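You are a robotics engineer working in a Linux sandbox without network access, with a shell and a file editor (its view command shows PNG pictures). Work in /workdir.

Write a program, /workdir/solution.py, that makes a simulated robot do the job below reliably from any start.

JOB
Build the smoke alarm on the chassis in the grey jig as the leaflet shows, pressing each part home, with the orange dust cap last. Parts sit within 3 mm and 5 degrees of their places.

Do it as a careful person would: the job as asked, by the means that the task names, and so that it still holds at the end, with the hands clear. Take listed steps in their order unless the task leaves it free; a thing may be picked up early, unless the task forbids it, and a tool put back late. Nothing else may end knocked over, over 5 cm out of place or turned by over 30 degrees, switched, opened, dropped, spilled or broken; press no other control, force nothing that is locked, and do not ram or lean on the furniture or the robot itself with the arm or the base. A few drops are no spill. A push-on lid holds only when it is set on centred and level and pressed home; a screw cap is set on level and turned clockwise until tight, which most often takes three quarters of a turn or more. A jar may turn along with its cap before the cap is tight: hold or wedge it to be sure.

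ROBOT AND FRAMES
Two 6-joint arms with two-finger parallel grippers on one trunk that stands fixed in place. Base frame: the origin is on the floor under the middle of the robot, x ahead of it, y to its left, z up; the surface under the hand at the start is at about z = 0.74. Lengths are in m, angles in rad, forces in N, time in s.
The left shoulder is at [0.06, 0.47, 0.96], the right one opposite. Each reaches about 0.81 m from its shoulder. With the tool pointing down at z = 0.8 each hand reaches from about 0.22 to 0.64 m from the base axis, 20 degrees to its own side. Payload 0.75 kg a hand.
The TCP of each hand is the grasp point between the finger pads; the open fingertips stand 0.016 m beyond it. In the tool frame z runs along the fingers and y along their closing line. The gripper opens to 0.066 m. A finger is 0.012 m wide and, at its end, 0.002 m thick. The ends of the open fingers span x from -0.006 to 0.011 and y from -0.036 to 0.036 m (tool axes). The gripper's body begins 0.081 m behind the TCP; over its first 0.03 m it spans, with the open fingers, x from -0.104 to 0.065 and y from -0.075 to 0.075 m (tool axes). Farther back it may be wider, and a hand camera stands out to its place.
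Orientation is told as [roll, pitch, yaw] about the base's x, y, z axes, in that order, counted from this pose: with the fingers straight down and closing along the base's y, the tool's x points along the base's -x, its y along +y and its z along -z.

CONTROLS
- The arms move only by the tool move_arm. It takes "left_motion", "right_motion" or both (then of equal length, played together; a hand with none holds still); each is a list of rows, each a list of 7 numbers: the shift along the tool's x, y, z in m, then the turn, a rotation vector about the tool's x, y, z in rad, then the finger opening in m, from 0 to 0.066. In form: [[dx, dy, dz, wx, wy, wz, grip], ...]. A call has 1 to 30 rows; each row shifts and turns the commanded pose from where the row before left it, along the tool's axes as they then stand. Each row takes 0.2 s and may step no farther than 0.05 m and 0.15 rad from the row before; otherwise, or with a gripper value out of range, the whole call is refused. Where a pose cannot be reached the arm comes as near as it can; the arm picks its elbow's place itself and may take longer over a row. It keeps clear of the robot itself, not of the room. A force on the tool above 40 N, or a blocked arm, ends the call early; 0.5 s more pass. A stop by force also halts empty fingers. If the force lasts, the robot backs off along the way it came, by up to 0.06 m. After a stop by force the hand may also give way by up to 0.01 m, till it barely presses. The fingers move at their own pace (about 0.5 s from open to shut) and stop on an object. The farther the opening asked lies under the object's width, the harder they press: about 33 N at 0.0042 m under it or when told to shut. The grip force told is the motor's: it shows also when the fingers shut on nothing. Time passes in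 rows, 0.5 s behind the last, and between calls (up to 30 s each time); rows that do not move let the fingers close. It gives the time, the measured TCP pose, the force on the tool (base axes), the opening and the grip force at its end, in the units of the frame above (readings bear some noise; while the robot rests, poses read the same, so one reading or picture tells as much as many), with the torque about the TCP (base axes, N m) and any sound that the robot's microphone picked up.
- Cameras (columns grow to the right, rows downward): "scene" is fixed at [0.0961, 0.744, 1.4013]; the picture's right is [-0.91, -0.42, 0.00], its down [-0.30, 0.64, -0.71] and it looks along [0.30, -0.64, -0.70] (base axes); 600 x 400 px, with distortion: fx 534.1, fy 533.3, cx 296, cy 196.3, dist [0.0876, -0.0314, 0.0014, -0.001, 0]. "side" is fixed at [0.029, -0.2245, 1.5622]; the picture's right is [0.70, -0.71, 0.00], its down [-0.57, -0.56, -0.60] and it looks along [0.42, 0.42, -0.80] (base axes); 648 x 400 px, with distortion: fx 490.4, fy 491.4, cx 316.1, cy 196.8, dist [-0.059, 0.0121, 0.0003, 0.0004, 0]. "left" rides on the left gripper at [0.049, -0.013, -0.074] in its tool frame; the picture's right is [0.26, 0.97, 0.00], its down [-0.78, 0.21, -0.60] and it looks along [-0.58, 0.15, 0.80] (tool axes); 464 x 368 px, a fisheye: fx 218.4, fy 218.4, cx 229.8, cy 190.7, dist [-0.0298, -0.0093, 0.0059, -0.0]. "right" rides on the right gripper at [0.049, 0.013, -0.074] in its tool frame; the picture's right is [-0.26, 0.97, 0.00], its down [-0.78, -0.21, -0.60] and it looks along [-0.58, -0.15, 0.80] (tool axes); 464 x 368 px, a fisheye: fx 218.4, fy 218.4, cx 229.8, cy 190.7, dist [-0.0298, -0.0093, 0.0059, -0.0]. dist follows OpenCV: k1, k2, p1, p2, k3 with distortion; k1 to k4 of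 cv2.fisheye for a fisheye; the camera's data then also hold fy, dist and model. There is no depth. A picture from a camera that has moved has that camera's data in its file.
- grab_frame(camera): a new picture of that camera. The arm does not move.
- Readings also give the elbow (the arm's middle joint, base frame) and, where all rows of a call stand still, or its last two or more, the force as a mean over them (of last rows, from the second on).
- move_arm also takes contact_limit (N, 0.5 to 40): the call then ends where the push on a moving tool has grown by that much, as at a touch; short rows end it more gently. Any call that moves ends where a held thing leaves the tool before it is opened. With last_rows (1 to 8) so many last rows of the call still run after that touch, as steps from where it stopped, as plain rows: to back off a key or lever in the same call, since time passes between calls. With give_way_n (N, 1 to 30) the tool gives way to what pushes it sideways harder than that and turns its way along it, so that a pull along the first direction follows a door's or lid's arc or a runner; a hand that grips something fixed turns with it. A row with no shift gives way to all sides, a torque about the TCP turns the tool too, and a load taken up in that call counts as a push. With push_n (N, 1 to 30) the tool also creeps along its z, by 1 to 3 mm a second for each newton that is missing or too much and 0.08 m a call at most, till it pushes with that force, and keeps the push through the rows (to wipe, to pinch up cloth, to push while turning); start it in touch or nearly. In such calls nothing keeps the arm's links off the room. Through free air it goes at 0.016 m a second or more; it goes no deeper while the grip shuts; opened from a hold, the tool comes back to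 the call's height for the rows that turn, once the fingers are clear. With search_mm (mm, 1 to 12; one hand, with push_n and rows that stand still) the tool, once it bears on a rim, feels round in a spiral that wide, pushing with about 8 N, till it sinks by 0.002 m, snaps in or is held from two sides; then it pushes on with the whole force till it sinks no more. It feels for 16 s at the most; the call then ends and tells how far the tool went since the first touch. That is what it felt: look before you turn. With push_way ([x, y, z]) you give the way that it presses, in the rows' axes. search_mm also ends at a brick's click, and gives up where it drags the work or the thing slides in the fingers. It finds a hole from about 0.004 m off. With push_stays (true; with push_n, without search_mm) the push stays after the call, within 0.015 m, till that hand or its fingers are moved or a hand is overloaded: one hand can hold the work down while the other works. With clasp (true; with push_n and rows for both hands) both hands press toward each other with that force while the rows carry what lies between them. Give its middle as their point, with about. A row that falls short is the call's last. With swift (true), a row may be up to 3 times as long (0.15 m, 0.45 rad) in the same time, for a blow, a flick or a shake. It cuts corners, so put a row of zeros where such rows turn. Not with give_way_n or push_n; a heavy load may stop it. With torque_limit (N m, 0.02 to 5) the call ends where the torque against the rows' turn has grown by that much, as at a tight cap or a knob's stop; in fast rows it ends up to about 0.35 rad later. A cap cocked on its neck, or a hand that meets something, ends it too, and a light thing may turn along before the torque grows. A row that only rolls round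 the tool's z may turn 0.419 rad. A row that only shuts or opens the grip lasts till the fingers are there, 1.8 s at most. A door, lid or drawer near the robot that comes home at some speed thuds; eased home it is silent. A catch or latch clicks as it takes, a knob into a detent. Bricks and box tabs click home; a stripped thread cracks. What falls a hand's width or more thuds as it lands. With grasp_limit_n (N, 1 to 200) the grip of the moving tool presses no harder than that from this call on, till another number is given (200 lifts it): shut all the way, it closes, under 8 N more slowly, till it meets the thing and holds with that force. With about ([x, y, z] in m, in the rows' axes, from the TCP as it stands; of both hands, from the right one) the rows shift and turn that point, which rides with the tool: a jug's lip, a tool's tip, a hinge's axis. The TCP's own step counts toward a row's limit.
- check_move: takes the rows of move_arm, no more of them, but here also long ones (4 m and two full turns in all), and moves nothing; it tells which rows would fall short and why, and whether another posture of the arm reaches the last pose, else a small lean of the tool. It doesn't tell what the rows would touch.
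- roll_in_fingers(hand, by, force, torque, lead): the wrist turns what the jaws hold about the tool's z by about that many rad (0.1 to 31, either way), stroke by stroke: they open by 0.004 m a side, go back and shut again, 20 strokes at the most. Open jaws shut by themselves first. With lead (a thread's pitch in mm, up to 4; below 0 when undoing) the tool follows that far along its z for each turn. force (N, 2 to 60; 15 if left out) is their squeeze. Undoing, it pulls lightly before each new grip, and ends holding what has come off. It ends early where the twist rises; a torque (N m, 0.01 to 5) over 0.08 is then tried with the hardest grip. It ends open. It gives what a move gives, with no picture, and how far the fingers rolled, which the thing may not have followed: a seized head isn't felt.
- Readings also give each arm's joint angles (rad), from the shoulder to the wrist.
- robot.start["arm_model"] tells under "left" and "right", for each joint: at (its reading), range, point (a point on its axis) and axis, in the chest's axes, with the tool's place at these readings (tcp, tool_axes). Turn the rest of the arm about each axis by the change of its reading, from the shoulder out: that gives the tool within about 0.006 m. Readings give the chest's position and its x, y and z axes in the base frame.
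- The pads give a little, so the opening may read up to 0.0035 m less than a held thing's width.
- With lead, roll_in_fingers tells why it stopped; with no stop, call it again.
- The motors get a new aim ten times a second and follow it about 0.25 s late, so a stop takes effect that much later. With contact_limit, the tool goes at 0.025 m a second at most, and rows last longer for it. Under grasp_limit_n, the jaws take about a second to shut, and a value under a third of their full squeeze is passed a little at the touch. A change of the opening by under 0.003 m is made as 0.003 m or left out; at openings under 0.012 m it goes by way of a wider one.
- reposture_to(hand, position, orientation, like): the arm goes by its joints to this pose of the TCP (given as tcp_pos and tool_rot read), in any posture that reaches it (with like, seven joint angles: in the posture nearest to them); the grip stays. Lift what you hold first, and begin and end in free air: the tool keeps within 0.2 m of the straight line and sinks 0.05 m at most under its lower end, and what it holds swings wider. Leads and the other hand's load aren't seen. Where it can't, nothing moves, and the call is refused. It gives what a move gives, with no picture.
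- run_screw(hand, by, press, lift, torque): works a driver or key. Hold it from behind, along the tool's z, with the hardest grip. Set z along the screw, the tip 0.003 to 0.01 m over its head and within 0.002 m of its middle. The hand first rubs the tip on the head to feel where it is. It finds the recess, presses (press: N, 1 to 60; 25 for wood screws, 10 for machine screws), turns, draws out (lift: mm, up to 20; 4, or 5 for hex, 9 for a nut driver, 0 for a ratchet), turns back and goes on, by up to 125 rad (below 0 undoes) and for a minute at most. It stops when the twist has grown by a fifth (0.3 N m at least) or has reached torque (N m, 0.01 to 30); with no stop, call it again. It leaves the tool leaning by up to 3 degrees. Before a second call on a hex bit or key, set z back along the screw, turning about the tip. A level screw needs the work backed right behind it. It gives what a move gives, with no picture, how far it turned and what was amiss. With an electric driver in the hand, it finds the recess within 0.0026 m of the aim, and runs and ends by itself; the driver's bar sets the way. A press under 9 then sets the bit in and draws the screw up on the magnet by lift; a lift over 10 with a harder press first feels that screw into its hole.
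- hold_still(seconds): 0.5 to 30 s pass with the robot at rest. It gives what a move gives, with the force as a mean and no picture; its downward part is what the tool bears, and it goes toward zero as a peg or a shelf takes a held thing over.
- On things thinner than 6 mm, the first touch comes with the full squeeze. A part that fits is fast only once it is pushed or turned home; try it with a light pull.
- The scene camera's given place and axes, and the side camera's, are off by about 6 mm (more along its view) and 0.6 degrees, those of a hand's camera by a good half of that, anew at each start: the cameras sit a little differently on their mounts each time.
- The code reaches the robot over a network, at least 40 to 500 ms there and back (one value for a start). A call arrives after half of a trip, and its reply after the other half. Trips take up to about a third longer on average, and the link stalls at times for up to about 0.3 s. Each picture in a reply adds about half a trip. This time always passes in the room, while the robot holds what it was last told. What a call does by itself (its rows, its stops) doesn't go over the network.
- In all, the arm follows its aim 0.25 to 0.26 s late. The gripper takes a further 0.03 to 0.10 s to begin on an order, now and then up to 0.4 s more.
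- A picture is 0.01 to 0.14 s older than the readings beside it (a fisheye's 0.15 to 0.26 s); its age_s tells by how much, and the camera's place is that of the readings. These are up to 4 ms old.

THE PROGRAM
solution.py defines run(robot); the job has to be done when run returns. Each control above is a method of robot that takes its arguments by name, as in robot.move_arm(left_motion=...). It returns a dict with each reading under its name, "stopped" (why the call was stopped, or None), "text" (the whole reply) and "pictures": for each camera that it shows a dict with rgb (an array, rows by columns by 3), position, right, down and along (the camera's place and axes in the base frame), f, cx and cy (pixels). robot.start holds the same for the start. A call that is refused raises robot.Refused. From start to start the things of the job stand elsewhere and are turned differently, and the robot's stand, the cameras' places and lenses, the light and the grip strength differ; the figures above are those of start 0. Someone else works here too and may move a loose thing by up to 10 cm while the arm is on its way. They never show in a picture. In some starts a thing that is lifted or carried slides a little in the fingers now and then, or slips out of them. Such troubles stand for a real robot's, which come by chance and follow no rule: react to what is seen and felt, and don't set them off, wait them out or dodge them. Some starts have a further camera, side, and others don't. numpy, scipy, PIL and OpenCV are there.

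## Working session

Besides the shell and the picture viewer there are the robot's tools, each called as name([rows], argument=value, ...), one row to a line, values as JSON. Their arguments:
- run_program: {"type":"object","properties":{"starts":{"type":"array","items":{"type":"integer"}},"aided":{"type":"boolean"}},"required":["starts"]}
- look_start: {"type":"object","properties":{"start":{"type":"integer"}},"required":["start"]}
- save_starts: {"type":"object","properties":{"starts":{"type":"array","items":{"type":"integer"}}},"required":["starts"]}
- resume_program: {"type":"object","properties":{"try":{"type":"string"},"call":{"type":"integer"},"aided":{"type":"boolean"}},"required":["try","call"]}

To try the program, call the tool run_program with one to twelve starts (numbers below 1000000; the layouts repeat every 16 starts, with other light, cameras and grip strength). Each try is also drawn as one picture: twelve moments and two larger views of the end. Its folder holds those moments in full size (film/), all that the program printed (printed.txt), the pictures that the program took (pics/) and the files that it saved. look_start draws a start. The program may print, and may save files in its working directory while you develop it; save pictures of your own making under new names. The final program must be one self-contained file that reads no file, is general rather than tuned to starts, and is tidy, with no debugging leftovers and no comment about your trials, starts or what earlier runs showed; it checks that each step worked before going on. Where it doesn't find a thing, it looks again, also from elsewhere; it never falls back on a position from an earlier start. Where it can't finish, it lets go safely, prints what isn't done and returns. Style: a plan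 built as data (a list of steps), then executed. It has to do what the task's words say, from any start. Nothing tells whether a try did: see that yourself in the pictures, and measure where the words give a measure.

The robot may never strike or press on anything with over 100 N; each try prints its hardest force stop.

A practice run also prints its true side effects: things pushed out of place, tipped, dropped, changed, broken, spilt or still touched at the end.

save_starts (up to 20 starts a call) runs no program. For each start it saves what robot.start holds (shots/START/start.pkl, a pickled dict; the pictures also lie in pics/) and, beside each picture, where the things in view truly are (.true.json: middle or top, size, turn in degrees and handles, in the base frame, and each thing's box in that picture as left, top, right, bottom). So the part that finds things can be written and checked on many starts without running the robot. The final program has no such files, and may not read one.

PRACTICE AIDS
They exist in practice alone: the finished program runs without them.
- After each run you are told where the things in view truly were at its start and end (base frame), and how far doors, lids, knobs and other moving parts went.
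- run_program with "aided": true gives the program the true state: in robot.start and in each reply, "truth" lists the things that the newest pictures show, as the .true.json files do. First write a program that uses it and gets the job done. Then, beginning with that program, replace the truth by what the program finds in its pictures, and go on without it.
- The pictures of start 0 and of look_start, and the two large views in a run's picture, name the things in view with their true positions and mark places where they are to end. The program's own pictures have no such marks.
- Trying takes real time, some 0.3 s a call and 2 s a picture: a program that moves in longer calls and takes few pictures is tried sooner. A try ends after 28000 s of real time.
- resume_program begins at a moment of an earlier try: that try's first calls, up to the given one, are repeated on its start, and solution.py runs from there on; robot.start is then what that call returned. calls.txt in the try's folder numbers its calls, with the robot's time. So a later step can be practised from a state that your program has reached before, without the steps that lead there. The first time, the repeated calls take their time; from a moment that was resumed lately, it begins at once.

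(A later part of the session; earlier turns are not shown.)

```bash
cd /workdir && cat src/e_hand.py src/d_world.py
```

```text
from d_world import *  # dev

# ---------------------------------------------------------------- arms

TIPS = frame(p=(0.0025, 0, 0.016))
OUTPOSTS = np.array([(0, 0, 0), (0, 0, -216)] + [(x, y, -112) for x in (-106, 62) for y in (-75, 75)]) * MM
KEEP_OUT = np.array([0.215, 0.208] + [0.17] * 4)
STIFFNESS = np.array([77.0, 216, 220, 46, 76, 10])
ARM_DOUBT = np.r_[[0.04] * 6, [0.002, 0.002, 0.002, 0.004, 0.004, 0.004], [0.006] * 3, [0.002] * 3, [0.004] * 3]
ZEROS, PLAY, BASE_SHIFT, LENS_SHIFT, LENS_TURN = slice(6), slice(6, 12), slice(12, 15), slice(15, 18), slice(18, 21)


class Setback(Exception):
    """Something did not go as planned; the step is taken up again."""


def lead(q, heading):
    """How far the command has to lie from the joints to outweigh gravity, and friction along the heading."""
    elbow = UPPER_ARM @ ry(q[1])[0]
    hand = 0.8 * FOREARM * np.sin(q[1] + q[2]) + 0.06
    sag = np.array([0, 0.005 + 0.0275 * (elbow + hand), 0.03 * hand, 0, 0, 0])
    return (np.array([4.0, 0, 0, 2.5, 2, 4]) * 1e-3 + 0.7 * sag) * heading - sag


class Hand:
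    """One arm with its gripper and camera. Its frame lies between the fingertips.

    The errors are those of the joints' zeros, the joints' play, the base's place and the camera's mount.
    """

    def __init__(self, robot, belief, side):
        self.robot, self.belief, self.side = robot, belief, side
        self.errors = np.zeros(len(ARM_DOUBT))
        belief.join(self, np.diag(ARM_DOUBT ** 2))
        self.grip, self.held, self.pinch, self.stopped = OPEN, None, None, None
        self.snapped = self.popped = False
        self.read(robot.start)
        self.command = self.joints + lead(self.joints, 0)
        self.mount, self.looks = inv(forward(side, self.joints)) @ View(robot.start["pictures"][side]).stated, 1
        self.fingers = Thing(belief, Kind("fingers", finger_solids(OPEN)))
        self.fingers.put(inv(self.mount) @ TIPS, spread(3 * MM, 0.4), self)
        self.last_seen_at = self.joints

    def read(self, reply):
        R = Rotation.from_euler("xyz", reply[self.side + "_tool_rot"]).as_matrix() @ DOWN
        self.joints = inverse(self.side, frame(R, reply[self.side + "_tcp_pos"]))[0]
        self.gap = reply[self.side + "_finger_gap"]
        self.force, self.posture = np.array(reply[self.side + "_ft_force"]), list(reply[self.side + "_joint angles"])
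        self.listen(reply)

    def listen(self, reply):
        heard = str(reply.get("heard"))
        self.snapped |= "snap" in heard or "click" in heard
        self.popped |= "pop" in heard

    def correct(self, change):
        self.errors = self.errors + change

    def lens_on_tool(self, errors):
        return self.mount @ frame(expm(errors[LENS_TURN]), errors[LENS_SHIFT])

    def camera(self, joints=None, errors=None):
        joints = self.joints if joints is None else joints
        errors = self.errors if errors is None else errors
        tool = forward(self.side, joints + errors[ZEROS] + errors[PLAY])
        return shifted(tool @ self.lens_on_tool(errors), errors[BASE_SHIFT])

    def pose(self, joints=None):
        return self.camera(joints) @ self.fingers.pose

    def solve(self, T):
        """The joint readings at which the hand is at T, and the reach that this takes."""
        tool = shifted(T @ inv(self.lens_on_tool(self.errors) @ self.fingers.pose), -self.errors[BASE_SHIFT])
        joints, reach = inverse(self.side, tool, 0.599)
        return joints - self.errors[ZEROS] - self.errors[PLAY], reach

    def strain(self, T, spare=0.0):
        """A cost for the posture at T: infinite without that much reach to spare, and high near the limits."""
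        q, reach = self.solve(T)
        q = np.moveaxis(q, -1, 0)
        from_trunk = (T[..., 0, :3] @ OUTPOSTS.T + T[..., 0, 3:] - KEEP_OUT).min(-1) - spare / 2
        allowed = ((reach < 0.596 - spare) & (reach > 0.24 + spare) & (q[1] < 1.21 - 3 * spare) & (from_trunk > 0)
                   & (np.abs(q[3]) < 2.1 - 10 * spare) & (np.abs(q[4] - 1.15) < 1 - 6 * spare)
                   & (np.abs(q[5]) < 3 - 10 * spare))
        cost = (np.maximum(reach - 0.565, 0) / 0.018) ** 2 + (np.maximum(0.33 - reach, 0) / 0.06) ** 2
        cost += (np.maximum(q[1] - 1.1, 0) / 0.04) ** 2 + (np.maximum(0.5 - q[4], 0) / 0.25) ** 2
        cost += 0.05 * q[5] ** 2 + 0.2 * q[3] ** 2 + (np.maximum(0.015 - from_trunk, 0) / 0.006) ** 2
        return np.where(allowed, cost, np.inf)

    def look(self):
        self.listen(reply := self.robot.grab_frame(camera=self.side))
        picture = reply["pictures"][self.side]
        self.looks += 1
        mount, pivot = inv(forward(self.side, self.joints)) @ View(picture).stated, self.mount[:3, 3]
        self.mount = moved(self.mount, step_to(mount, self.mount, pivot) / self.looks, pivot)
        view = View(picture, self)
        kept = 0.85 * np.exp(-np.abs(view.joints - self.last_seen_at).sum() / 0.7)
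        play = np.arange(self.slot.start, self.slot.stop)[PLAY]
        self.errors[PLAY] *= kept
        self.belief.covariance[play] *= kept
        self.belief.covariance[:, play] *= kept
        self.belief.covariance[play, play] += (1 - kept ** 2) * ARM_DOUBT[PLAY] ** 2
        self.joints = self.last_seen_at = view.joints
        self.fingers.solids = view.fingers
        trace_view(view)  # dev
        return view

    def find_fingers(self, view):
        """Shifts the model of the fingers until it covers the dark part of the picture."""
        grey = view.rgb.max(-1)
        dark = np.where(grey < 0.45 * np.percentile(grey[view.lens.clear], 75), 1, -2) * view.lens.clear

        def overlap(pose):
            return dark[Canvas(view, (0, 0, *view.lens.size), 1).draw([(view.fingers, pose)]).face > 0].sum()

        pose = stated = inv(self.mount) @ TIPS
        for stride in np.array([5, 4, 3, 3, 2, 2, 1, 1]) * MM:
            for axis in pose[:3, :3].T:
                pose = max((shifted(pose, axis * stride * way) for way in (0, -1, 1)), key=overlap)
        self.fingers.put(pose, spread(2 * MM, 0.4), self)
        self.errors[LENS_SHIFT] = stated[:3, 3] - pose[:3, 3]

    def follow(self, path, still=1, free=True):
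        """Plays a path of joint readings. In free air, what a joint is left short of is learnt."""
        commands, at, heading = [self.command], self.joints, np.zeros(6)
        for q in path:
            moving = np.abs(q - at) > 6e-4
            heading, at = np.where(moving, np.sign(q - at), heading), np.where(moving, q, at)
            commands.append(np.where(moving, q + lead(q, heading), commands[-1]))
        before = self.joints
        ran = self.play(commands[1:] + commands[-1:] * still)
        ran = ran and not (free and norm(self.force) > 27)
        if free and ran:
            share = 1.0 if norm(at - before) > 0.15 else 0.6
            self.command = self.command + share * np.abs(heading) * (self.joints - at)
        trace_move(self, before, path, commands, heading, not ran, free)  # dev
        if free and not ran:
            raise Setback(self.stopped or "a hand did not get where it was sent")

    def play(self, commands, **options):
        """Sends joint commands as rows; tells whether they all ran."""
        rows = []
        for a, b in zip([self.command] + commands, commands):
            for pieces in itertools.count(1):
                poses = [forward(self.side, q) for q in np.linspace(a, b, pieces + 1)]
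                steps = [inv(A) @ B for A, B in zip(poses, poses[1:])]
                steps = np.array([np.r_[step[:3, 3], logm(step[:3, :3])] for step in steps])
                if norm(steps[:, :3]).max() < 0.049 and norm(steps[:, 3:]).max() < 0.148:
                    break
            rows += [[*map(float, step), self.grip] for step in steps]
        for first in range(0, len(rows), 30):
            try:
                reply = self.robot.move_arm(**{self.side + "_motion": rows[first:first + 30]}, **options)
            except self.robot.Refused as refusal:
                raise Setback(f"a move was refused: {refusal}") from refusal
            self.read(reply)
            trace_reply(reply)  # dev
            self.stopped = reply["stopped"]
            if reply["stopped"] or "out of reach" in reply["text"]:
                self.command = self.joints + (0 if reply["stopped"] else lead(self.joints, 0))
                return False
        self.command = commands[-1]
        return True

    def line(self, start, goal, stride):
        """Joint readings that take the tips along a straight line while the wrist turns evenly."""
        a, b = self.pose(start), goal
        end = self.solve(goal)[0]
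        count = int(max(norm(b[:3, 3] - a[:3, 3]) / stride, norm(end - start) / 0.135)) + 1
        path = []
        for share in np.arange(1, count + 1) / count:
            q = start + share * (end - start)
            on_line = frame(self.pose(q)[:3, :3], a[:3, 3] + share * (b[:3, 3] - a[:3, 3]))
            bent, reach = self.solve(on_line)
            path.append(bent if 0.25 < reach < 0.598 and np.abs(bent - q).max() < 0.4 else q)
        return path

    def go(self, *poses, stride=0.035, **options):
        path = [self.joints]
        for T in poses:
            path += self.line(path[-1], T, stride)
        if norm(self.pose(path[-2])[:3, 3] - poses[-1][:3, 3]) > 0.008 or norm(path[-1] - path[-2]) > 0.04:
            path[-1:] = [path[-2] + share * (path[-1] - path[-2]) for share in (0.65, 0.92, 1)]
        self.follow(path[1:], **options)

    def lag(self):
        return forward(self.side, self.command)[:3, 3] - forward(self.side, self.joints)[:3, 3]

    def lower(self, aim, tolerance, gate=0.0, point=(0, 0, 0), radius=0.0, watch=None):
        """Creeps down to the pose that aim gives, or until the hand is held up.

        The point has to be in line within the tolerance as it passes the gate, a height over the aim, and less
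        so above and below it. The joints stick and jump, so the steps are small and the wrist alone steers.
        How far the command leads shoulder and elbow on the way tells where it lies more exactly.
        """
        start, origin, height, leads = self.lag(), self.joints, np.inf, []
        for count in range(70):
            if watch and count % 2 and height > gate - 5 * MM:
                watch()
            pivot, lag = apply(self.pose(), point), self.lag() - start
            error = step_to(aim(), self.pose(), pivot)
            height, off = -error[2], norm(error[[0, 1, 5]] * (1, 1, radius))
            allowed = tolerance * (1 + count / 40) + 0.15 * abs(height - gate)
            trace("    creep", count, (-error[:3] / MM).round(1), error[5] / DEG, "lag", (lag / MM).round(1), self.force)  # dev
            held_up = lag[2] < (-12 if height > gate + 3 * MM else -8) * MM or norm(lag[:2]) > 12 * MM
            if held_up or height < 0.5 * MM and off < allowed:
                break
            if lag[2] > -2.5 * MM:
                leads.append(self.command - self.joints)
            sink = min(np.clip(0.25 * abs(height - gate), MM, 3 * MM), height + 0.3 * MM) * (off < allowed)
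            command = inverse(self.side, raised(forward(self.side, self.command), -sink))[0]
            if off > 0.6 * (allowed if height < gate else tolerance):
                wrist = jacobian(self.pose, self.joints, pivot)[[0, 1, 5], 3:]
                command[3:] += 0.5 * np.linalg.solve(wrist.T @ wrist + 1e-3 * np.eye(3), wrist.T @ error[[0, 1, 5]])
            if not self.play([command] * 2):
                raise Setback(self.stopped or "a pose was out of reach")
        if len(leads) > 6:
            surplus = np.mean(leads, 0) - lead(self.joints, np.tanh((self.joints - origin) / 0.01))
            self.command = self.command - surplus * (0, 1, 1, 0, 0, 0)
            trace("    rebase", surplus * 1e3)  # dev

    def press(self, force, point=(0, 0, 0)):
        """Pushes down at a point of the hand's frame by commanding the soft joints past it, and eases off."""
        strain = -force * jacobian(self.pose, self.joints, apply(self.pose(), point))[2] / STIFFNESS
        end = self.joints + lead(self.joints, np.tanh(strain / 0.01)) + strain
        self.play(list(np.linspace(self.command, end, 9)[1:]) + [end] * 2)
        trace("press", force, self.force)  # dev
        self.relax()

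    def seek(self, force, width):
        """Feels round in a spiral for the socket on whose rim the held part stands, and pushes it in.

        The spiral leaves the command at an unknown place, so the arm is then told anew to be where it is.
        """
        way = -forward(self.side, self.joints)[2, :3]
        self.play([self.command] * 3, push_n=force, search_mm=width, push_way=way.tolist())
        trace("seek", force, self.force, self.snapped)  # dev
        self.command = self.joints + lead(self.joints, 0)
        tool = forward(self.side, self.command)
        turn = Rotation.from_matrix(tool[:3, :3] @ DOWN.T).as_euler("xyz")
        with contextlib.suppress(self.robot.Refused):
            self.read(self.robot.reposture_to(hand=self.side, position=tool[:3, 3].tolist(), orientation=turn.tolist(),
                                              like=self.posture))
            trace("reposture", self.lag() / MM, self.force)  # dev

    def relax(self):
        self.play(list(np.linspace(self.command, self.joints + lead(self.joints, 0), 4)[1:]))

    def set_grip(self, opening, **options):
        self.grip = float(np.clip(opening, 0, OPEN))
        self.play([self.command] * 2, **options)

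    def grips(self):
        return max(self.pinch.width - self.pinch.give, 1.2 * MM) < self.gap < self.pinch.width + 2.5 * MM

    def check_grip(self):
        if not self.grips():
            raise Setback(f"the {self.held.name} has left the fingers")

    def in_camera(self, covariance, drop=0.0):
        """A covariance in the hand's axes, and a further deviation up or down, in the camera's axes."""
        axes, up = np.kron(np.eye(2), self.fingers.pose[:3, :3]), np.r_[self.camera()[2, :3], 0, 0, 0]
        return axes @ covariance @ axes.T + np.outer(up, up) * drop ** 2

    def take(self, part):
        """Notes the part as held: the pads have squared it, pushed it to their middle and squeezed a thin wall."""
        pose, closing = inv(self.pose()) @ part.pose, np.eye(3)[1]
        across = pose[:3, self.pinch.axis]
        if self.pinch.round:
            across = closing - pose[:3, 2] * pose[1, 2]
        pinched = apply(pose, self.pinch.point)
        pose = moved(pose, np.r_[0, -pinched[1], 0, logm(swing(across * np.sign(across[1]), closing))], pinched)
        part.put(self.fingers.pose @ pose, self.in_camera(spread([MM, 0.4 * MM, MM], [1.5, 3, 1.5])), self)
        if self.pinch.thin_walled:
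            part.solids = [Squeezed(solid, pose[1, :3], MM / part.kind.radius) for solid in part.kind.solids]
        self.held = part

    def let_go(self, covariance):
        part, self.held = self.held, None
        part.solids = part.kind.solids
        part.put(part.world_pose(), covariance)

    def in_hand(self):
        return inv(self.fingers.pose) @ self.held.pose

    def pose_for(self, target):
        """Where the hand has to be for what it holds to be at the target."""
        return target @ inv(self.in_hand())
from c_models import *  # dev

# ---------------------------------------------------------------- what is known, and how well


class Belief:
    """One Kalman filter over the errors of the arms and the poses of the things."""

    def __init__(self):
        self.covariance = np.zeros((0, 0))
        self.members = []

    def join(self, member, covariance):
        n, m = len(self.covariance), len(covariance)
        self.covariance = np.pad(self.covariance, (0, m))
        member.slot = slice(n, n + m)
        self.members.append(member)
        self.reset(member, covariance)

    def reset(self, member, covariance):
        self.covariance[member.slot], self.covariance[:, member.slot] = 0, 0
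        self.covariance[member.slot, member.slot] = covariance

    def widen(self, member, covariance):
        self.covariance[member.slot, member.slot] += covariance

    def rows(self, *blocks):
        """A measurement's Jacobian from pairs of a member and its block."""
        J = np.zeros((6, len(self.covariance)))
        for member, part in blocks:
            J[:, member.slot] += part
        return J

    def doubt(self, J):
        return J @ self.covariance @ J.T

    def surprise(self, J, information, pull):
        """The squared distance, in deviations, of a measurement from what was expected."""
        residual = np.linalg.lstsq(information, pull, rcond=1e-9)[0]
        return residual @ np.linalg.solve(np.eye(6) + information @ self.doubt(J), pull)

    def update(self, J, information, pull):
        """Takes in a measurement given as its information and that times its residual."""
        gain = self.covariance @ J.T @ np.linalg.inv(np.eye(6) + information @ self.doubt(J))
        change = gain @ pull
        self.covariance = self.covariance - gain @ information @ J @ self.covariance
        self.covariance = (self.covariance + self.covariance.T) / 2
        for member in self.members:
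            member.correct(change[member.slot])


class Thing:
    """A rigid thing. Its pose is in the base frame, or in the camera's frame of the hand that holds it."""

    def __init__(self, belief, kind):
        self.belief, self.kind, self.name = belief, kind, kind.name
        self.solids = kind.solids
        self.pose = self.holder = None
        self.fitted = self.identified = False
        belief.join(self, spread(0.1, 30))

    @property
    def middle(self):
        return apply(self.pose, self.kind.middle)

    @property
    def bottom(self):
        return apply(self.pose, self.kind.points)[:, 2].min()

    @property
    def top(self):
        return apply(self.pose, self.kind.points)[:, 2].max()

    def put(self, pose, covariance, holder=None):
        if self.kind.symmetry == 2 and not holder:
            pose = min(self.kind.alike(pose), key=lambda twin: twin[2, 0] + twin[2, 1])
        self.pose, self.holder = pose, holder
        self.belief.reset(self, covariance)

    def correct(self, change):
        if self.pose is not None:
            self.pose = moved(self.pose, change, self.middle)

    def tie(self, carrier, pose, covariance):
        """Takes the thing as fixed to its carrier, at about that pose."""
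        self.put(pose, spread(0.1, 30))
        lever = jacobian(lambda step: moved(carrier.pose, step, carrier.middle), np.zeros(6), self.middle)
        self.belief.update(self.belief.rows((self, np.eye(6)), (carrier, -lever)), np.linalg.inv(covariance), np.zeros(6))

    def world_pose(self):
        return self.holder.camera() @ self.pose if self.holder else self.pose

    def nearest_rest(self):
        """The nearest way of resting: the side that is down, and the rotation that lays it level."""
        R = self.pose[:3, :3]
        if self.kind.round:
            below = R.T @ -UP
            R = R @ rz(np.arctan2(-below[0], below[1]))
        down = min(self.kind.rests, key=lambda side: (R @ side)[2])
        return down, swing(R @ down, -UP)

    def rest_on(self, supports, limit=14):
        """Takes the thing as level, and as on one of the supports if any are named, if what was seen allows it."""
        down, level = self.nearest_rest()
        bottom = self.middle[2] - ((self.kind.points - self.kind.middle) @ down).max()
        J = self.belief.rows((self, np.eye(6)))
        information = np.diag([0, 0, bool(supports) / (0.3 * MM), 1 / (0.4 * DEG), 1 / (0.4 * DEG), 0]) ** 2
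        pulls = [information @ np.r_[0, 0, z - bottom, logm(level)] for z in supports or [bottom]]
        pull = min(pulls, key=lambda pull: self.belief.surprise(J, information, pull))
        trace("rest", self.name, [self.belief.surprise(J, information, p) for p in pulls], (bottom - TABLE) / MM, logm(level) / DEG)  # dev
        if self.belief.surprise(J, information, pull) < limit:
            self.belief.update(J, information, pull)


class View:
    """A picture with its lens and, from a hand's camera, that hand."""
    lenses = {}

    def __init__(self, picture, hand=None):
        key = picture["f"], picture["cx"], picture["cy"], picture["rgb"].shape
        if key not in View.lenses:
            View.lenses[key] = Lens(picture)
        self.lens, self.rgb, self.hand = View.lenses[key], picture["rgb"], hand
        axes = np.array([picture["right"], picture["down"], picture["along"]]).T
        self.stated = frame(Rotation.from_matrix(axes).as_matrix(), picture["position"])
        if hand:
            self.joints = inverse(hand.side, self.stated @ inv(hand.mount))[0]
            self.fingers = finger_solids(hand.gap)

    @property
    def camera(self):
        return self.hand.camera(self.joints) if self.hand else self.stated

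    @property
    def up(self):
        return self.camera[2, :3]

    def sight(self, point):
        return (point - self.camera[:3, 3]) / norm(point - self.camera[:3, 3])

    def sees(self, thing):
        return thing.pose is not None and thing.holder in (None, self.hand)

    def pose_of(self, thing):
        return thing.pose if thing.holder else inv(self.camera) @ thing.pose

    def rows(self, thing):
        """How the thing's pose in this picture depends on what is not known exactly."""
        if thing.holder:
            return thing.belief.rows((thing, np.eye(6)))
        into_camera = np.kron(np.eye(2), self.camera[:3, :3].T)
        arm = jacobian(lambda errors: self.hand.camera(self.joints, errors), self.hand.errors, thing.middle)
        return thing.belief.rows((thing, into_camera), (self.hand, -into_camera @ arm))

    def matcher(self, thing, pose, others, margin):
        bodies = [(other.solids, self.pose_of(other)) for other in others if other is not thing and self.sees(other)]
        if thing is not self.hand.fingers:
            bodies.append((self.fingers, self.hand.fingers.pose))
        return Matcher(self, thing.solids, thing.kind.middle, pose, bodies, margin, UP if thing.kind.round else None)

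    def match(self, thing, others=(), leeway=0):
        """Fits the thing near where it is expected."""
        expected = self.pose_of(thing)
        doubt = thing.belief.doubt(self.rows(thing)) + leeway
        pixels = self.lens.focal[0] / norm(apply(expected, thing.kind.middle)) * np.sqrt(
            np.trace(doubt[:3, :3]) / 2 + np.trace(doubt[3:, 3:]) * thing.kind.radius ** 2 / 4)
        reach = int(min(3 * pixels + 2, 70))
        matcher = self.matcher(thing, expected, others, 12 + reach)
        if not matcher.visible:
            return Fit(expected)
        start = matcher.slide(expected, reach)[0] if pixels > 5 and not thing.holder else expected
        covariance = 4 * doubt + spread(0.5 * MM, 0.5)
        fit = matcher.align(start, expected, covariance, [COARSE] * int(pixels > 3) + [MEDIUM, FINE])
        if pixels > 3 and (fit.score < 0.6 or thing.holder and self.shift(thing, fit) > 2):
            fit = max(fit, matcher.align(expected, expected, covariance, [MEDIUM, FINE]), key=lambda fit: fit.score)
        fit.pull = (fit.information + np.linalg.inv(covariance)) @ step_to(
            fit.pose, expected, apply(expected, thing.kind.middle))
        trace_fit(self, thing, matcher, fit, expected, pixels, others, doubt)  # dev
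        return fit

    def evidence(self, thing, fit):
        """A fit as a measurement, trusted no more than the thing's size in the picture warrants."""
        sight = apply(fit.pose, thing.kind.middle)
        distance = norm(sight)
        size = self.lens.focal[0] * thing.kind.radius / distance
        floor = spread(0.0012 * distance, (0.45 / size + 0.002) / DEG)
        floor[:3, :3] += np.outer(sight, sight) * (1.2 * distance / self.lens.focal[0] / thing.kind.girth + 0.001) ** 2
        tilt = (140 if thing.kind.slender else 35) / size ** 2
        floor[3:, 3:] += (np.eye(3) - np.outer(sight, sight) / distance ** 2) * tilt ** 2
        soften = np.linalg.inv(np.eye(6) + fit.information @ floor * (4 if thing is self.hand.held else 1))
        return self.rows(thing), soften @ fit.information, soften @ fit.pull

    def shift(self, thing, fit):
        """By how many pixels a fit lies from where the thing was expected."""
        before, after = (self.lens.project(apply(T, thing.kind.points)) for T in (self.pose_of(thing), fit.pose))
        return np.median(norm(after - before))

    def accept(self, thing, fit):
        thing.belief.update(*self.evidence(thing, fit))

    def observe(self, thing, others=(), least=0.45):
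        """Refines the thing's pose from this picture; tells whether it was there."""
        fit = self.match(thing, others)
        if fit.score >= least:
            self.accept(thing, fit)
        return fit.score >= least

    def recognise(self, thing, place, others, reach, support=TABLE):
        """The best fit of the thing about a place, in any way that it can rest; upside down is less likely."""
        poses = [inv(self.camera) @ pose for pose in thing.kind.ways_to_rest(place, support)]
        pixels = int(min(reach * self.lens.focal[0] / norm(apply(poses[0], thing.kind.middle)), 90))
        matcher = self.matcher(thing, poses[0], others, 25 + pixels)
        tries = sorted([matcher.slide(pose, pixels) for pose in poses if matcher.visible], key=lambda found: -found[1])
        fits, sides = [Fit(poses[0])], set()
        for rank, (pose, _) in enumerate(tries):
            side = tuple(np.round(self.up @ pose[:3, :3]))
            if rank > 2 and side in sides:
                continue
            sides.add(side)
            matcher = self.matcher(thing, pose, others, 16)
            if matcher.visible:
                fits.append(matcher.align(pose, pose, spread(6 * MM, 15), [COARSE, MEDIUM, FINE]))
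                fits[-1].spill = matcher.spill(fits[-1].pose) if thing.kind.slender else 0.0
        trace("  recognise", thing.name, [(f.score, f.proof) for f in fits[1:]]); self.fits = fits[1:]  # dev
        return max(fits, key=lambda fit: fit.proof * (0.88 if self.up @ fit.pose[:3, 2] < -0.7 else 1))

    def adopt(self, thing, fit):
        """Takes a fit as all that is known of the thing."""
        thing.put(self.camera @ fit.pose, spread(40 * MM, 12))
        fit.pull = np.zeros(6)
        self.accept(thing, fit)
```

```bash
cd /workdir && cat tq.sh && grep -n "STEP\|DONE\|SETBACK" runs/031_start62/printed.txt | head -40
```

```text
#!/bin/bash
# tq.sh run_start from to [pattern] [width]
awk -F'|' -v a=$2 -v b=$3 '$1>=a&&$1<=b' runs/$1/trace.txt | grep -E "${4:-plan|gripped|in hand|fitting cost|OFFSET|DESCEND|press|tip at|TRUTH|DONE|SETBACK|REPLY|RIVAL|search}" | sed 's/^\([0-9]*\)|[0-9]*|[0-9]*/\1/' | cut -c1-${5:-130}
```

```bash
cd /workdir && grep -n "horn" runs/031_start62/trace.txt | grep -v "recognise\| fit " | head -40 | cut -c1-220
```

```text
127:25|117|61 rest horn [0.01] 7.03 [-0.62 0.92 0]
128:25|117|61 stock horn 0.63 [521.4 -159.34 753]
1085:169|1060|131 ENDS horn False [21.61 18.83] 2
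1086:169|1060|131 rest horn [0.74 1.99] 2.05 [-3.29 0.22 0]
1087:169|1060|131 TRUTH horn [532 -154 13] -166 0 est-truth [-0.9 0.1 -6] z axis [-0 -0 1]
1088:169|1060|131 plan horn right cost 3.69 1.78 via False
1117:174|1092|132   truth horn [532 -153 43] -166 1 est-truth [0.4 -1.2 -4.2] z axis [0.01 -0.01 1]
1123:175|1096|133   truth horn [518 6 59] -91 1 est-truth [2.6 2 -1.5] z axis [0 0.02 1]
1130:176|1099|134   truth horn [516 6 43] -91 1 est-truth [2 2.3 -2.3] z axis [0.01 0.01 1]
1136:177|1102|134   truth horn [515 5 42] -91 1 est-truth [2.4 2.6 -2.6] z axis [0.01 0.01 1]
1142:178|1105|135   truth horn [517 7 42] -91 1 est-truth [2.4 2.2 -1.7] z axis [0.01 0 1]
1148:179|1108|135   truth horn [517 6 40] -91 1 est-truth [2.7 3.2 -2.5] z axis [0.01 0 1]
1154:180|1111|135   truth horn [518 7 39] -91 1 est-truth [2.4 2.7 -2.5] z axis [0 -0 1]
1160:181|1114|136   truth horn [518 7 38] -91 1 est-truth [2.4 2.5 -2.6] z axis [0 0 1]
1166:182|1118|136   truth horn [517 6 35] -91 1 est-truth [2.4 3.1 -2.3] z axis [0.01 -0 1]
1172:183|1121|137   truth horn [517 6 33] -91 1 est-truth [2.3 2.8 -2.3] z axis [0.01 0 1]
1178:184|1124|137   truth horn [517 6 33] -91 1 est-truth [2.6 3.1 -2.3] z axis [0.01 0 1]
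1184:185|1128|138   truth horn [517 7 33] -91 1 est-truth [3 2.4 -2.4] z axis [0.01 -0 1]
1190:186|1131|138   truth horn [519 8 33] -91 1 est-truth [2.3 2.4 -3] z axis [-0 -0 1]
1196:187|1134|139   truth horn [518 7 33] -91 1 est-truth [2.3 1.2 -2.4] z axis [0.01 0 1]
1202:188|1138|139   truth horn [518 7 33] -91 1 est-truth [2.5 2.5 -2.6] z axis [0.01 0 1]
1208:189|1140|140   truth horn [518 6 33] -91 1 est-truth [2.2 2.2 -2.4] z axis [0.01 0.01 1]
1213:190|1145|140   truth horn [517 6 33] -91 1 est-truth [3.2 2.9 -2.1] z axis [0.01 0 1]
1218:191|1150|141   truth horn [517 6 35] -91 1 est-truth [2.3 2.2 -4.7] z axis [0.02 0 1]
1223:192|1155|142   truth horn [517 6 34] -91 1 est-truth [2.8 2.4 -4.6] z axis [0.02 -0 1]
1264:200|1209|151 search horn [[0.15 [525 -3 748]] [0.11 [511 31 748]] [0.09 [525 -3 748]] [0.08 [511 31 748]]]
1295:210|1260|157 search horn [[0.21 [613 367 748]] [0.19 [393 229 748]] [0.17 [485 383 748]] [0.15 [679 -121 748]] [0.15 [407 -165 748]] [0.14 [679 -121 748]] [0.12 [613 367 748]] [0.12 [485 383 748]] [0.12 [393 229 748
1322:221|1316|164 search horn [[0.18 [619 367 748]] [0.18 [619 367 748]] [0.14 [517 -11 748]] [0.13 [677 -119 748]] [0.13 [405 207 748]] [0.12 [445 391 748]]]
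1335:225|1354|167 SETBACK the horn was not found 
1354:228|1380|172 search horn []
1377:236|1421|177 search horn [[0.21 [611 369 748]] [0.21 [489 381 748]] [0.17 [611 369 748]] [0.17 [407 -165 748]] [0.15 [681 -123 748]] [0.14 [489 381 748]] [0.13 [681 -123 748]] [0.13 [393 229 748]] [0.11 [403 215 748
1405:247|1484|183 search horn [[0.16 [623 369 748]] [0.16 [677 -121 748]] [0.12 [531 383 748]] [0.12 [521 -7 748]] [0.11 [403 213 748]] [0.11 [521 -7 748]] [0.1 [499 377 748]]]
1415:250|1517|185 SETBACK the horn was not found 
1433:253|1538|190 search horn [[0.13 [511 21 748]] [0.1 [511 21 748]]]
1460:262|1584|196 search horn [[0.23 [611 369 748]] [0.21 [393 229 748]] [0.2 [487 383 748]] [0.15 [407 -165 748]] [0.15 [487 383 748]] [0.15 [679 -121 748]] [0.14 [679 -121 748]] [0.13 [611 369 748]] [0.11 [403 215 748]
1488:273|1639|202 search horn [[0.19 [619 367 748]] [0.18 [619 367 748]] [0.13 [679 -121 748]] [0.13 [517 -11 748]] [0.12 [507 25 748]] [0.11 [405 207 748]]]
1500:277|1670|204 ENDS horn True [-7.35 6.94] 4
1501:277|1670|204 rest horn [167.72] 19.95 [-20.29 -15.28 0]
1502:277|1670|204 TRUTH horn [523 12 32] -74 53 est-truth [87.1 364.6 -4.1] z axis [0.54 -0.72 -0.43]
1503:277|1670|207 plan horn left cost 24 0.48 via [377 273 748]
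```

```bash
cd /workdir && cat src/c_models.py src/h_bench.py
```

```text
from b_vision import *  # dev

# ---------------------------------------------------------------- the things of the job, in mm

WHITE, GREY, DARK, BLACK = (175, 172, 182), (66, 68, 72), (48, 50, 54), (30, 31, 35)
RED, ORANGE, YELLOW, BRASS = (145, 28, 28), (185, 90, 38), (170, 138, 36), (165, 125, 30)
GREEN, BLUE, STEEL = (38, 82, 55), (42, 72, 142), (170, 170, 170)
WOOD, PINK = (165, 148, 108), (170, 122, 140)


def prism(outline, z0, z1, colour):
    return Convex([(x, y, z) for x, y in outline for z in (z0, z1)], colour)


def block(x, y, width, depth, z0, z1, colour):
    return prism([(x + i * width / 2, y + j * depth / 2) for i in (-1, 1) for j in (-1, 1)], z0, z1, colour)


def rod(x, y, radius, z0, z1, colour):
    return Lathe([(0, z0), (radius, z0), (radius, z1), (0, z1)], colour, (x, y, 0))


def tube(x, y, inner, outer, z0, z1, colour):
    return Lathe([(inner, z0), (outer, z0), (outer, z1), (inner, z1), (inner, z0)], colour, (x, y, 0))


def chassis_solids():
    return [
        block(0, 0, 124.9, 114.9, 0, 7.8, GREY), block(0, 0, 164, 24.3, 0, 4, GREY),
        rod(-72.2, 0, 4.3, 4, 6.5, STEEL), rod(72.2, 0, 4.3, 4, 6.5, STEEL),
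        Lathe([(50.5, 14.3), (50.5, 17.4), (47, 17.4), (47, 23.8), (44.1, 23.8), (44.1, 17.9), (0, 17.9)], WHITE),
        *[block(x, 0, 4.1, 40, 17, 20.6, WHITE) for x in (-32, 0, 28)],
        *[block(x, 29.75, 5.4, 2.7, 17, 23.7, WHITE) for x in (-21, 15)],
        Lathe([(3.1, 17), (3.1, 24.2), (0.8, 26.9), (0, 26.9)], WHITE, (34.5, 22.4, 0)),
        tube(-19.55, -33.85, 3.4, 5, 17, 29.2, [DARK, DARK, GREY, (22, 22, 24)]),
        tube(19.55, -33.85, 3.4, 5, 17, 29.2, [RED, RED, (165, 40, 38), (65, 10, 10)]),
        *[rod(x, -33.85, 3.4, 17.9, 18.4, BLACK) for x in (-19.55, 19.55)],
        block(0, -48.85, 3.7, 3.7, 14.3, 17.6, RED)]


def board_solids():
    outline = [(-39.9, -17.4), (-39.9, 17.2), (-31.7, 27.6), (22.3, 27.6), (40.2, 10.2), (40.2, -17.4),
               (32.1, -27.6), (-31.8, -27.6)]
    chips = [(-13.8, 23.5, 5.7, 2.7), (8.2, 24, 7.8, 2.5), (-11.8, -23.7, 8.5, 4), (4.1, -24.1, 3.5, 2.8),
             (14.1, -23.1, 4.6, 4.8)]
    solids = [prism(outline, 0, 1.6, GREEN), tube(0, 0, 17.7, 19.5, 1, 3.4, BLACK),
              tube(30.6, 0, 8.5, 9.6, 1, 5.4, BLACK), block(-30.5, 0, 12.1, 36.8, 1, 2.7, DARK),
              block(-30.5, 19.1, 10.5, 0.9, 1, 14.7, RED), block(-30.5, -19.1, 10.5, 0.9, 1, 14.7, STEEL)]
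    solids += [block(-30.5 + x, y, 2.2, 3.5, 1, 7.9, BLACK) for x in (-9.9, 9.9) for y in (-11, 11)]
    solids += [block(*chip, 1, 3.8, DARK) for chip in chips]
    for y, colour in ((-6.8, YELLOW), (6.8, BLUE)):
        for side in (-1, 1):
            solids += [block(side * 7, y, 1.6, 11.6, 1, 5.5, colour), block(0, y + side * 5, 12.4, 1.6, 1, 5.5, colour)]
    return solids


def optic_solids(colour):
    return [block(0, 0, 12, 8, 0, 16, colour),
            Lathe([(0, -4.1), (2.1, -4.1), (2.1, 4.1), (0, 4.1)], (18, 18, 20), (0, 0, 11), rx(np.pi / 2))]


def cover_solids():
    holes = [(-19.7, -33.8, 5.4), (19.5, -33.8, 4)]
    return [
        Lathe([(50.5, 0), (50.5, 24.6), (48.7, 27.7), (23.8, 29.7)], WHITE, holes=holes),
        Lathe([(23.8, 29.7), (23.8, 47.4), (21.7, 49), (0, 49)], WHITE),
        block(0, 0, 33.9, 18.8, 48, 49.1, (130, 45, 48)), block(0, -50.1, 3.8, 1.2, 0.7, 19.8, RED),
        *[block(0, y, 22.8, 4.5, 48, 49.15, (165, 100, 105)) for y in (-3.4, 3.4)],
        *[Lathe([(r, 28), (r, 26.5), (r, 15), (0, 15)], [WHITE, BLACK, BLACK], (x, y, 0)) for x, y, r in holes],
        *[Lathe([(r + 0.6, 29.8), (r - 0.6, 29.8)], BLACK, arc=14 * DEG) for r in (32.9, 36.3, 39.8)]]


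def holder_solids():
    shaded = (120, 80, 92)
    solids = [block(0, 0, 124, 236, 0, 6, PINK)]
    solids += [block(x, y, 2.5, 3.5, 6, 15, shaded) for x in (21, 41) for y in (18, 39)]
    for x in (-31, 31):
        solids += [tube(x, -30.5, 3.5, 5.7, 6, 13.8, [shaded, shaded, PINK, DARK]), rod(x, -30.5, 3.5, 6, 6.2, DARK)]
        solids += [block(x + i * 7.7, -87, 2, 13.4, 6, 11, shaded) for i in (-1, 1)]
        solids += [block(x, -87 + i * 5.7, 17.4, 2, 6, 11, shaded) for i in (-1, 1)]
    return solids


def cup_solids(radius, inner, height, colours):
    """A round part that is open at the bottom."""
    return [Lathe([(0, height - 2), (inner, height - 2), (inner, 0), (radius, 0), (radius, height), (0, height)],
                  colours)]


def finger_solids(gap):
    """Both fingers in the hand's frame, whose origin lies between the very tips."""
    pieces = [[(-5, 0, 2), (5, 0, 2), (16.4, -54.1, 18.8), (7.2, -59.4, 20.4), (0, -14.9, 6.6)],
              [(-5, 0, 2), (0, 0, 2), (0.5, -14.9, 6.6), (-24.7, -72.9, 24.7), (-29.7, -70.8, 24)],
              [(16.4, -54.1, 18.8), (24.4, -63.7, 19.8), (24.7, -71, 18.5), (19.9, -76.5, 18.5), (18, -67, 18.5),
               (7.2, -59.4, 18.8)],
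              [(-23.7, -72.9, 18.5), (16.8, -72.9, 18.5), (-23.7, -96, 18.5), (16.8, -96, 18.5)]]
    inner = gap / MM / 2 + 0.2
    return [Convex([(x, side * (inner - 0.096 * z + out), z) for x, z, thick in piece for out in (0, thick)],
                   (30, 29, 29)) for piece in pieces for side in (-1, 1)]


ON_SIDE, ON_BACK, ON_HEAD = np.eye(3)
STANDING = -ON_HEAD
ROUND_RESTS = STANDING, ON_BACK, ON_HEAD
BOX_RESTS = ON_BACK, STANDING, ON_SIDE, ON_HEAD
ROUND = 48


@dataclass
class Pinch:
    """A way to close on a part: along which of its axes, on what width and about which point."""
    axis: int
    width: float
    point: tuple
    thin_walled: bool = False

    def __post_init__(self):
        self.width, self.point = self.width * MM, np.array(self.point) * MM
        self.opening = min(self.width + 16 * MM, OPEN)
        self.squeeze, self.give = (14, 9 * MM) if self.thin_walled else (200, 4.5 * MM)


@dataclass(eq=False)
class Kind:
    """A sort of part: how it looks and rests, and where the fingers take it."""
    name: str
    solids: list
    rests: tuple = (STANDING,)
    pinches: tuple = ()
    symmetry: int = 1

    def __post_init__(self):
        self.round = self.symmetry == ROUND
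        self.points = points_of(self.solids)
        self.middle = (self.points.min(0) + self.points.max(0)) / 2
        self.radius = norm(self.points - self.middle).max()
        self.girth = np.median(np.ptp(self.points, axis=0))
        for pinch in self.pinches:
            pinch.round = pinch.thin_walled or self.round and pinch.axis != 2
        self.small = self.radius < 0.012
        self.slender = np.ptp(self.points[:, 2]) > 3 * np.ptp(self.points[:, 0])
        self.ends_alike = not self.slender and any(down is ON_HEAD for down in self.rests)

    def upended(self, pose):
        """The pose with the part turned end for end."""
        return pose @ frame(rx(np.pi), 2 * self.middle * UP)

    def resting(self, down, yaw, place=(0, 0), support=TABLE):
        """The pose with that side down on a level support."""
        R = rz(yaw) @ swing(down, -UP)
        height = ((self.points - self.middle) @ down).max()
        return frame(R, np.r_[place[:2], support + height] - R @ self.middle)

    def alike(self, pose):
        """The poses that are all one to the part."""
        return pose @ frame(rz(np.arange(0, 360, 360 / self.symmetry) * DEG))

    def ways_to_rest(self, place=(0, 0), support=TABLE, step=30):
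        """The poses in which it may rest, but for those that only its ends tell apart."""
        yaws = np.arange(0, 360, 15 if self.radius > 0.04 else step) * DEG
        return [self.resting(down, yaw, place, support) for down in self.rests[:-1 if self.ends_alike else None]
                for yaw in (yaws[:1] if self.round and down[2] else yaws)]


OPTIC_PINCHES = Pinch(0, 12, (0, -0.8, 10)), Pinch(1, 8, (0, 0, 10.5)), Pinch(2, 16, (0, -0.8, 8))
CHASSIS = Kind("chassis", chassis_solids())
HOLDER = Kind("parts holder", holder_solids())
REST = Kind("board rest", [block(0, 0, 100, 40, 0, 4, PINK)] + [block(x, 0, 8, 40, 4, 14, PINK) for x in (-26, 26)])
BOARD = Kind("circuit board", board_solids(), pinches=(Pinch(1, 39.1, (-30.5, 0, 8)),))
SENSOR = Kind("yellow sensor", optic_solids(YELLOW), BOX_RESTS, OPTIC_PINCHES, 2)
EMITTER = Kind("blue emitter", optic_solids(BLUE), BOX_RESTS, OPTIC_PINCHES, 2)
CELL = Kind("cell", [Lathe([(0, -16.6), (8, -16.6), (8, 8.3), (8, 15.9), (2.3, 15.9), (2.3, 17), (0, 17)],
                           [0.8, (190, 190, 192)] + [RED] * 2 + [STEEL] * 2)],
            (ON_BACK, STANDING), (Pinch(1, 16, (0, 0, 0)), Pinch(2, 33.6, (0, 0, 0.2))), ROUND)
HORN = Kind("horn", [Lathe([(0, 0), (8, 0), (8, 14), (2, 14), (0, 14)], [BRASS] * 3 + [BLACK], polished=True)],
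            ROUND_RESTS, (Pinch(1, 16, (0, 0, 8.5)), Pinch(2, 14, (0, 0, 7))), ROUND)
CHAMBER = Kind("smoke chamber", cup_solids(17, 15.5, 25.7, [(v, v, 1.1 * v) for v in (38, 8, 52, 20, 41)]),
               ROUND_RESTS, (Pinch(1, 34, (0, 0, 16)),), ROUND)
SCREEN = Kind("insect screen", [tube(0, 0, 17.5, 19, 0, 19, [(135,) * 3, 0.95, (135,) * 3, 0.8])],
              (STANDING, ON_BACK), (Pinch(1, 38, (0, 0, 13)),), ROUND)
PIPE = Kind("light pipe", [rod(0, 0, 2.9, 0, 31, (155, 42, 40))],
            (STANDING, ON_BACK), (Pinch(1, 5.8, (0, 0, 21)),), ROUND)
PLUNGER = Kind("test plunger", [Lathe([(0, 0), (3, 0), (3, 12.4), (4.5, 12.4), (4.5, 32), (0, 32)], GREY)],
               ROUND_RESTS, (Pinch(1, 9, (0, 0, 22)),), ROUND)
COVER = Kind("cover", cover_solids(), pinches=(Pinch(1, 47.6, (0, 0, 39), True),))
CAP = Kind("dust cap", cup_solids(27, 24.5, 20.8, ORANGE), ROUND_RESTS, (Pinch(1, 54, (0, 0, 11), True),), ROUND)
from g_survey import *  # dev

# ---------------------------------------------------------------- the bench, and moving over it


class Bench:
    """What stands where, and the ways of the hands between it all."""

    def __init__(self, robot, kinds):
        self.belief = Belief()
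        self.hands = [Hand(robot, self.belief, side) for side in SIDE]
        self.things = {kind: Thing(self.belief, kind) for kind in (CHASSIS, HOLDER, REST, *kinds)}
        self.base, self.fixtures = self.things[CHASSIS], [self.things[HOLDER], self.things[REST]]
        self.parts = [self.things[kind] for kind in kinds]
        for fixture in self.fixtures:
            fixture.solids = fixture.solids[1:]
        self.ground = bare_table() + 0.07
        self.open_table = self.explained = None
        self.table_top = False
        self.parked = set()

    def standing(self):
        return [thing for thing in self.things.values() if thing.pose is not None and not thing.holder]

    def near(self, point, distance=0.06):
        """The things that may show beside the point in a picture."""
        return ([thing for thing in self.standing() if norm(thing.middle - point) < distance + thing.kind.radius]
                + [hand.held for hand in self.hands if hand.held])

    def relief(self, without=None):
        return Relief(self.ground, [thing for thing in self.standing() if thing is not without])

    def explain(self, things, margin=0.014):
        """Strikes the things and their shadows off the map of what is unknown."""
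        self.explained = self.explained | footprints(things, margin)
        self.ground = unknown_heights(self.explained, self.table_top)

    def clear_along(self, hand, path, relief, margin):
        poses = np.array([hand.pose(q) for q in path])
        cloud = finger_cloud(hand.gap)
        if hand.held:
            cloud = np.vstack([cloud, apply(hand.in_hand(), hand.held.kind.points)])
        return min(relief.clearance(poses, cloud, margin).min(), relief.clearance(poses, BODY_CLOUD, 20).min())

    def travel(self, hand, goal):
        """Goes up as far as the way needs, across, and down to the goal."""
        for other in self.hands:
            if other is not hand:
                self.park(other)
        self.parked.discard(hand)
        relief, start = self.relief(), hand.pose()
        for height in np.arange(min(start[2, 3], goal[2, 3]), TABLE + 0.25, 0.01):
            first, second = (raised(T, max(height - T[2, 3], 0)) for T in (start, goal))
            begin = hand.solve(first)[0]
            if self.clear_along(hand, [begin] + hand.line(begin, second, 0.012), relief, 15) > 0.016:
                break
        way = [first] * int(first[2, 3] > start[2, 3] + MM) + [second] * int(second[2, 3] > goal[2, 3] + MM)
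        hand.go(*way, goal, still=2)

    def park(self, hand):
        if hand not in self.parked:
            start = hand.pose()
            rest = frame(rz(SIDE[hand.side] * 0.3) @ DOWN, (0.33, -SIDE[hand.side] * 0.40, 0.96))
            hand.go(raised(start, max(TABLE + 0.11 - start[2, 3], 0.002)), rest, still=0)
            self.parked.add(hand)

    def viewpoint(self, hands, point, distance, unlike=()):
        """The best hand and pose to see the point from, along none of the given lines of sight."""
        spin, lean = np.meshgrid(np.arange(0, 360, 15) * DEG, np.arange(-45, 46, 7.5) * DEG)
        R = (rz(spin) @ ry(lean) @ DOWN).reshape(-1, 3, 3)
        poses = frame(R, point - R @ [0.004 + 0.25 * distance, 0, distance])
        relief, options = self.relief(), []
        room = np.minimum(relief.clearance(poses, finger_cloud(OPEN), 15), relief.clearance(poses, BODY_CLOUD, 25))
        for hand in hands:
            sight = point - (poses @ inv(hand.fingers.pose))[:, :3, 3]
            sight /= norm(sight)[:, None]
            cost = hand.strain(poses) + (np.arccos(-sight[:, 2]) / (35 * DEG)) ** 2 + 0.5 * (lean.ravel() / 0.5) ** 2
            cost += 0.4 * norm(hand.solve(poses)[0] - hand.joints) + (hand in self.parked)
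            cost[room < 0.014] = np.inf
            for line in unlike:
                cost += 6 * np.maximum(1 - np.arccos(np.clip(sight @ line, -1, 1)) / (40 * DEG), 0)
            options.append((cost.min(), hand, poses[cost.argmin()]))
        cost, hand, pose = min(options, key=lambda option: option[0])
        if np.isfinite(cost):
            return hand, pose
        if distance > 0.3:
            raise Setback("there is no room to look")
        return self.viewpoint(hands, point, distance + 0.025, unlike)

    def look_at(self, point, distance, hands=None, unlike=()):
        hand, pose = self.viewpoint(hands or self.hands, point, distance, unlike)
        hand.grip = OPEN
        self.travel(hand, pose)
        return hand.look()
```

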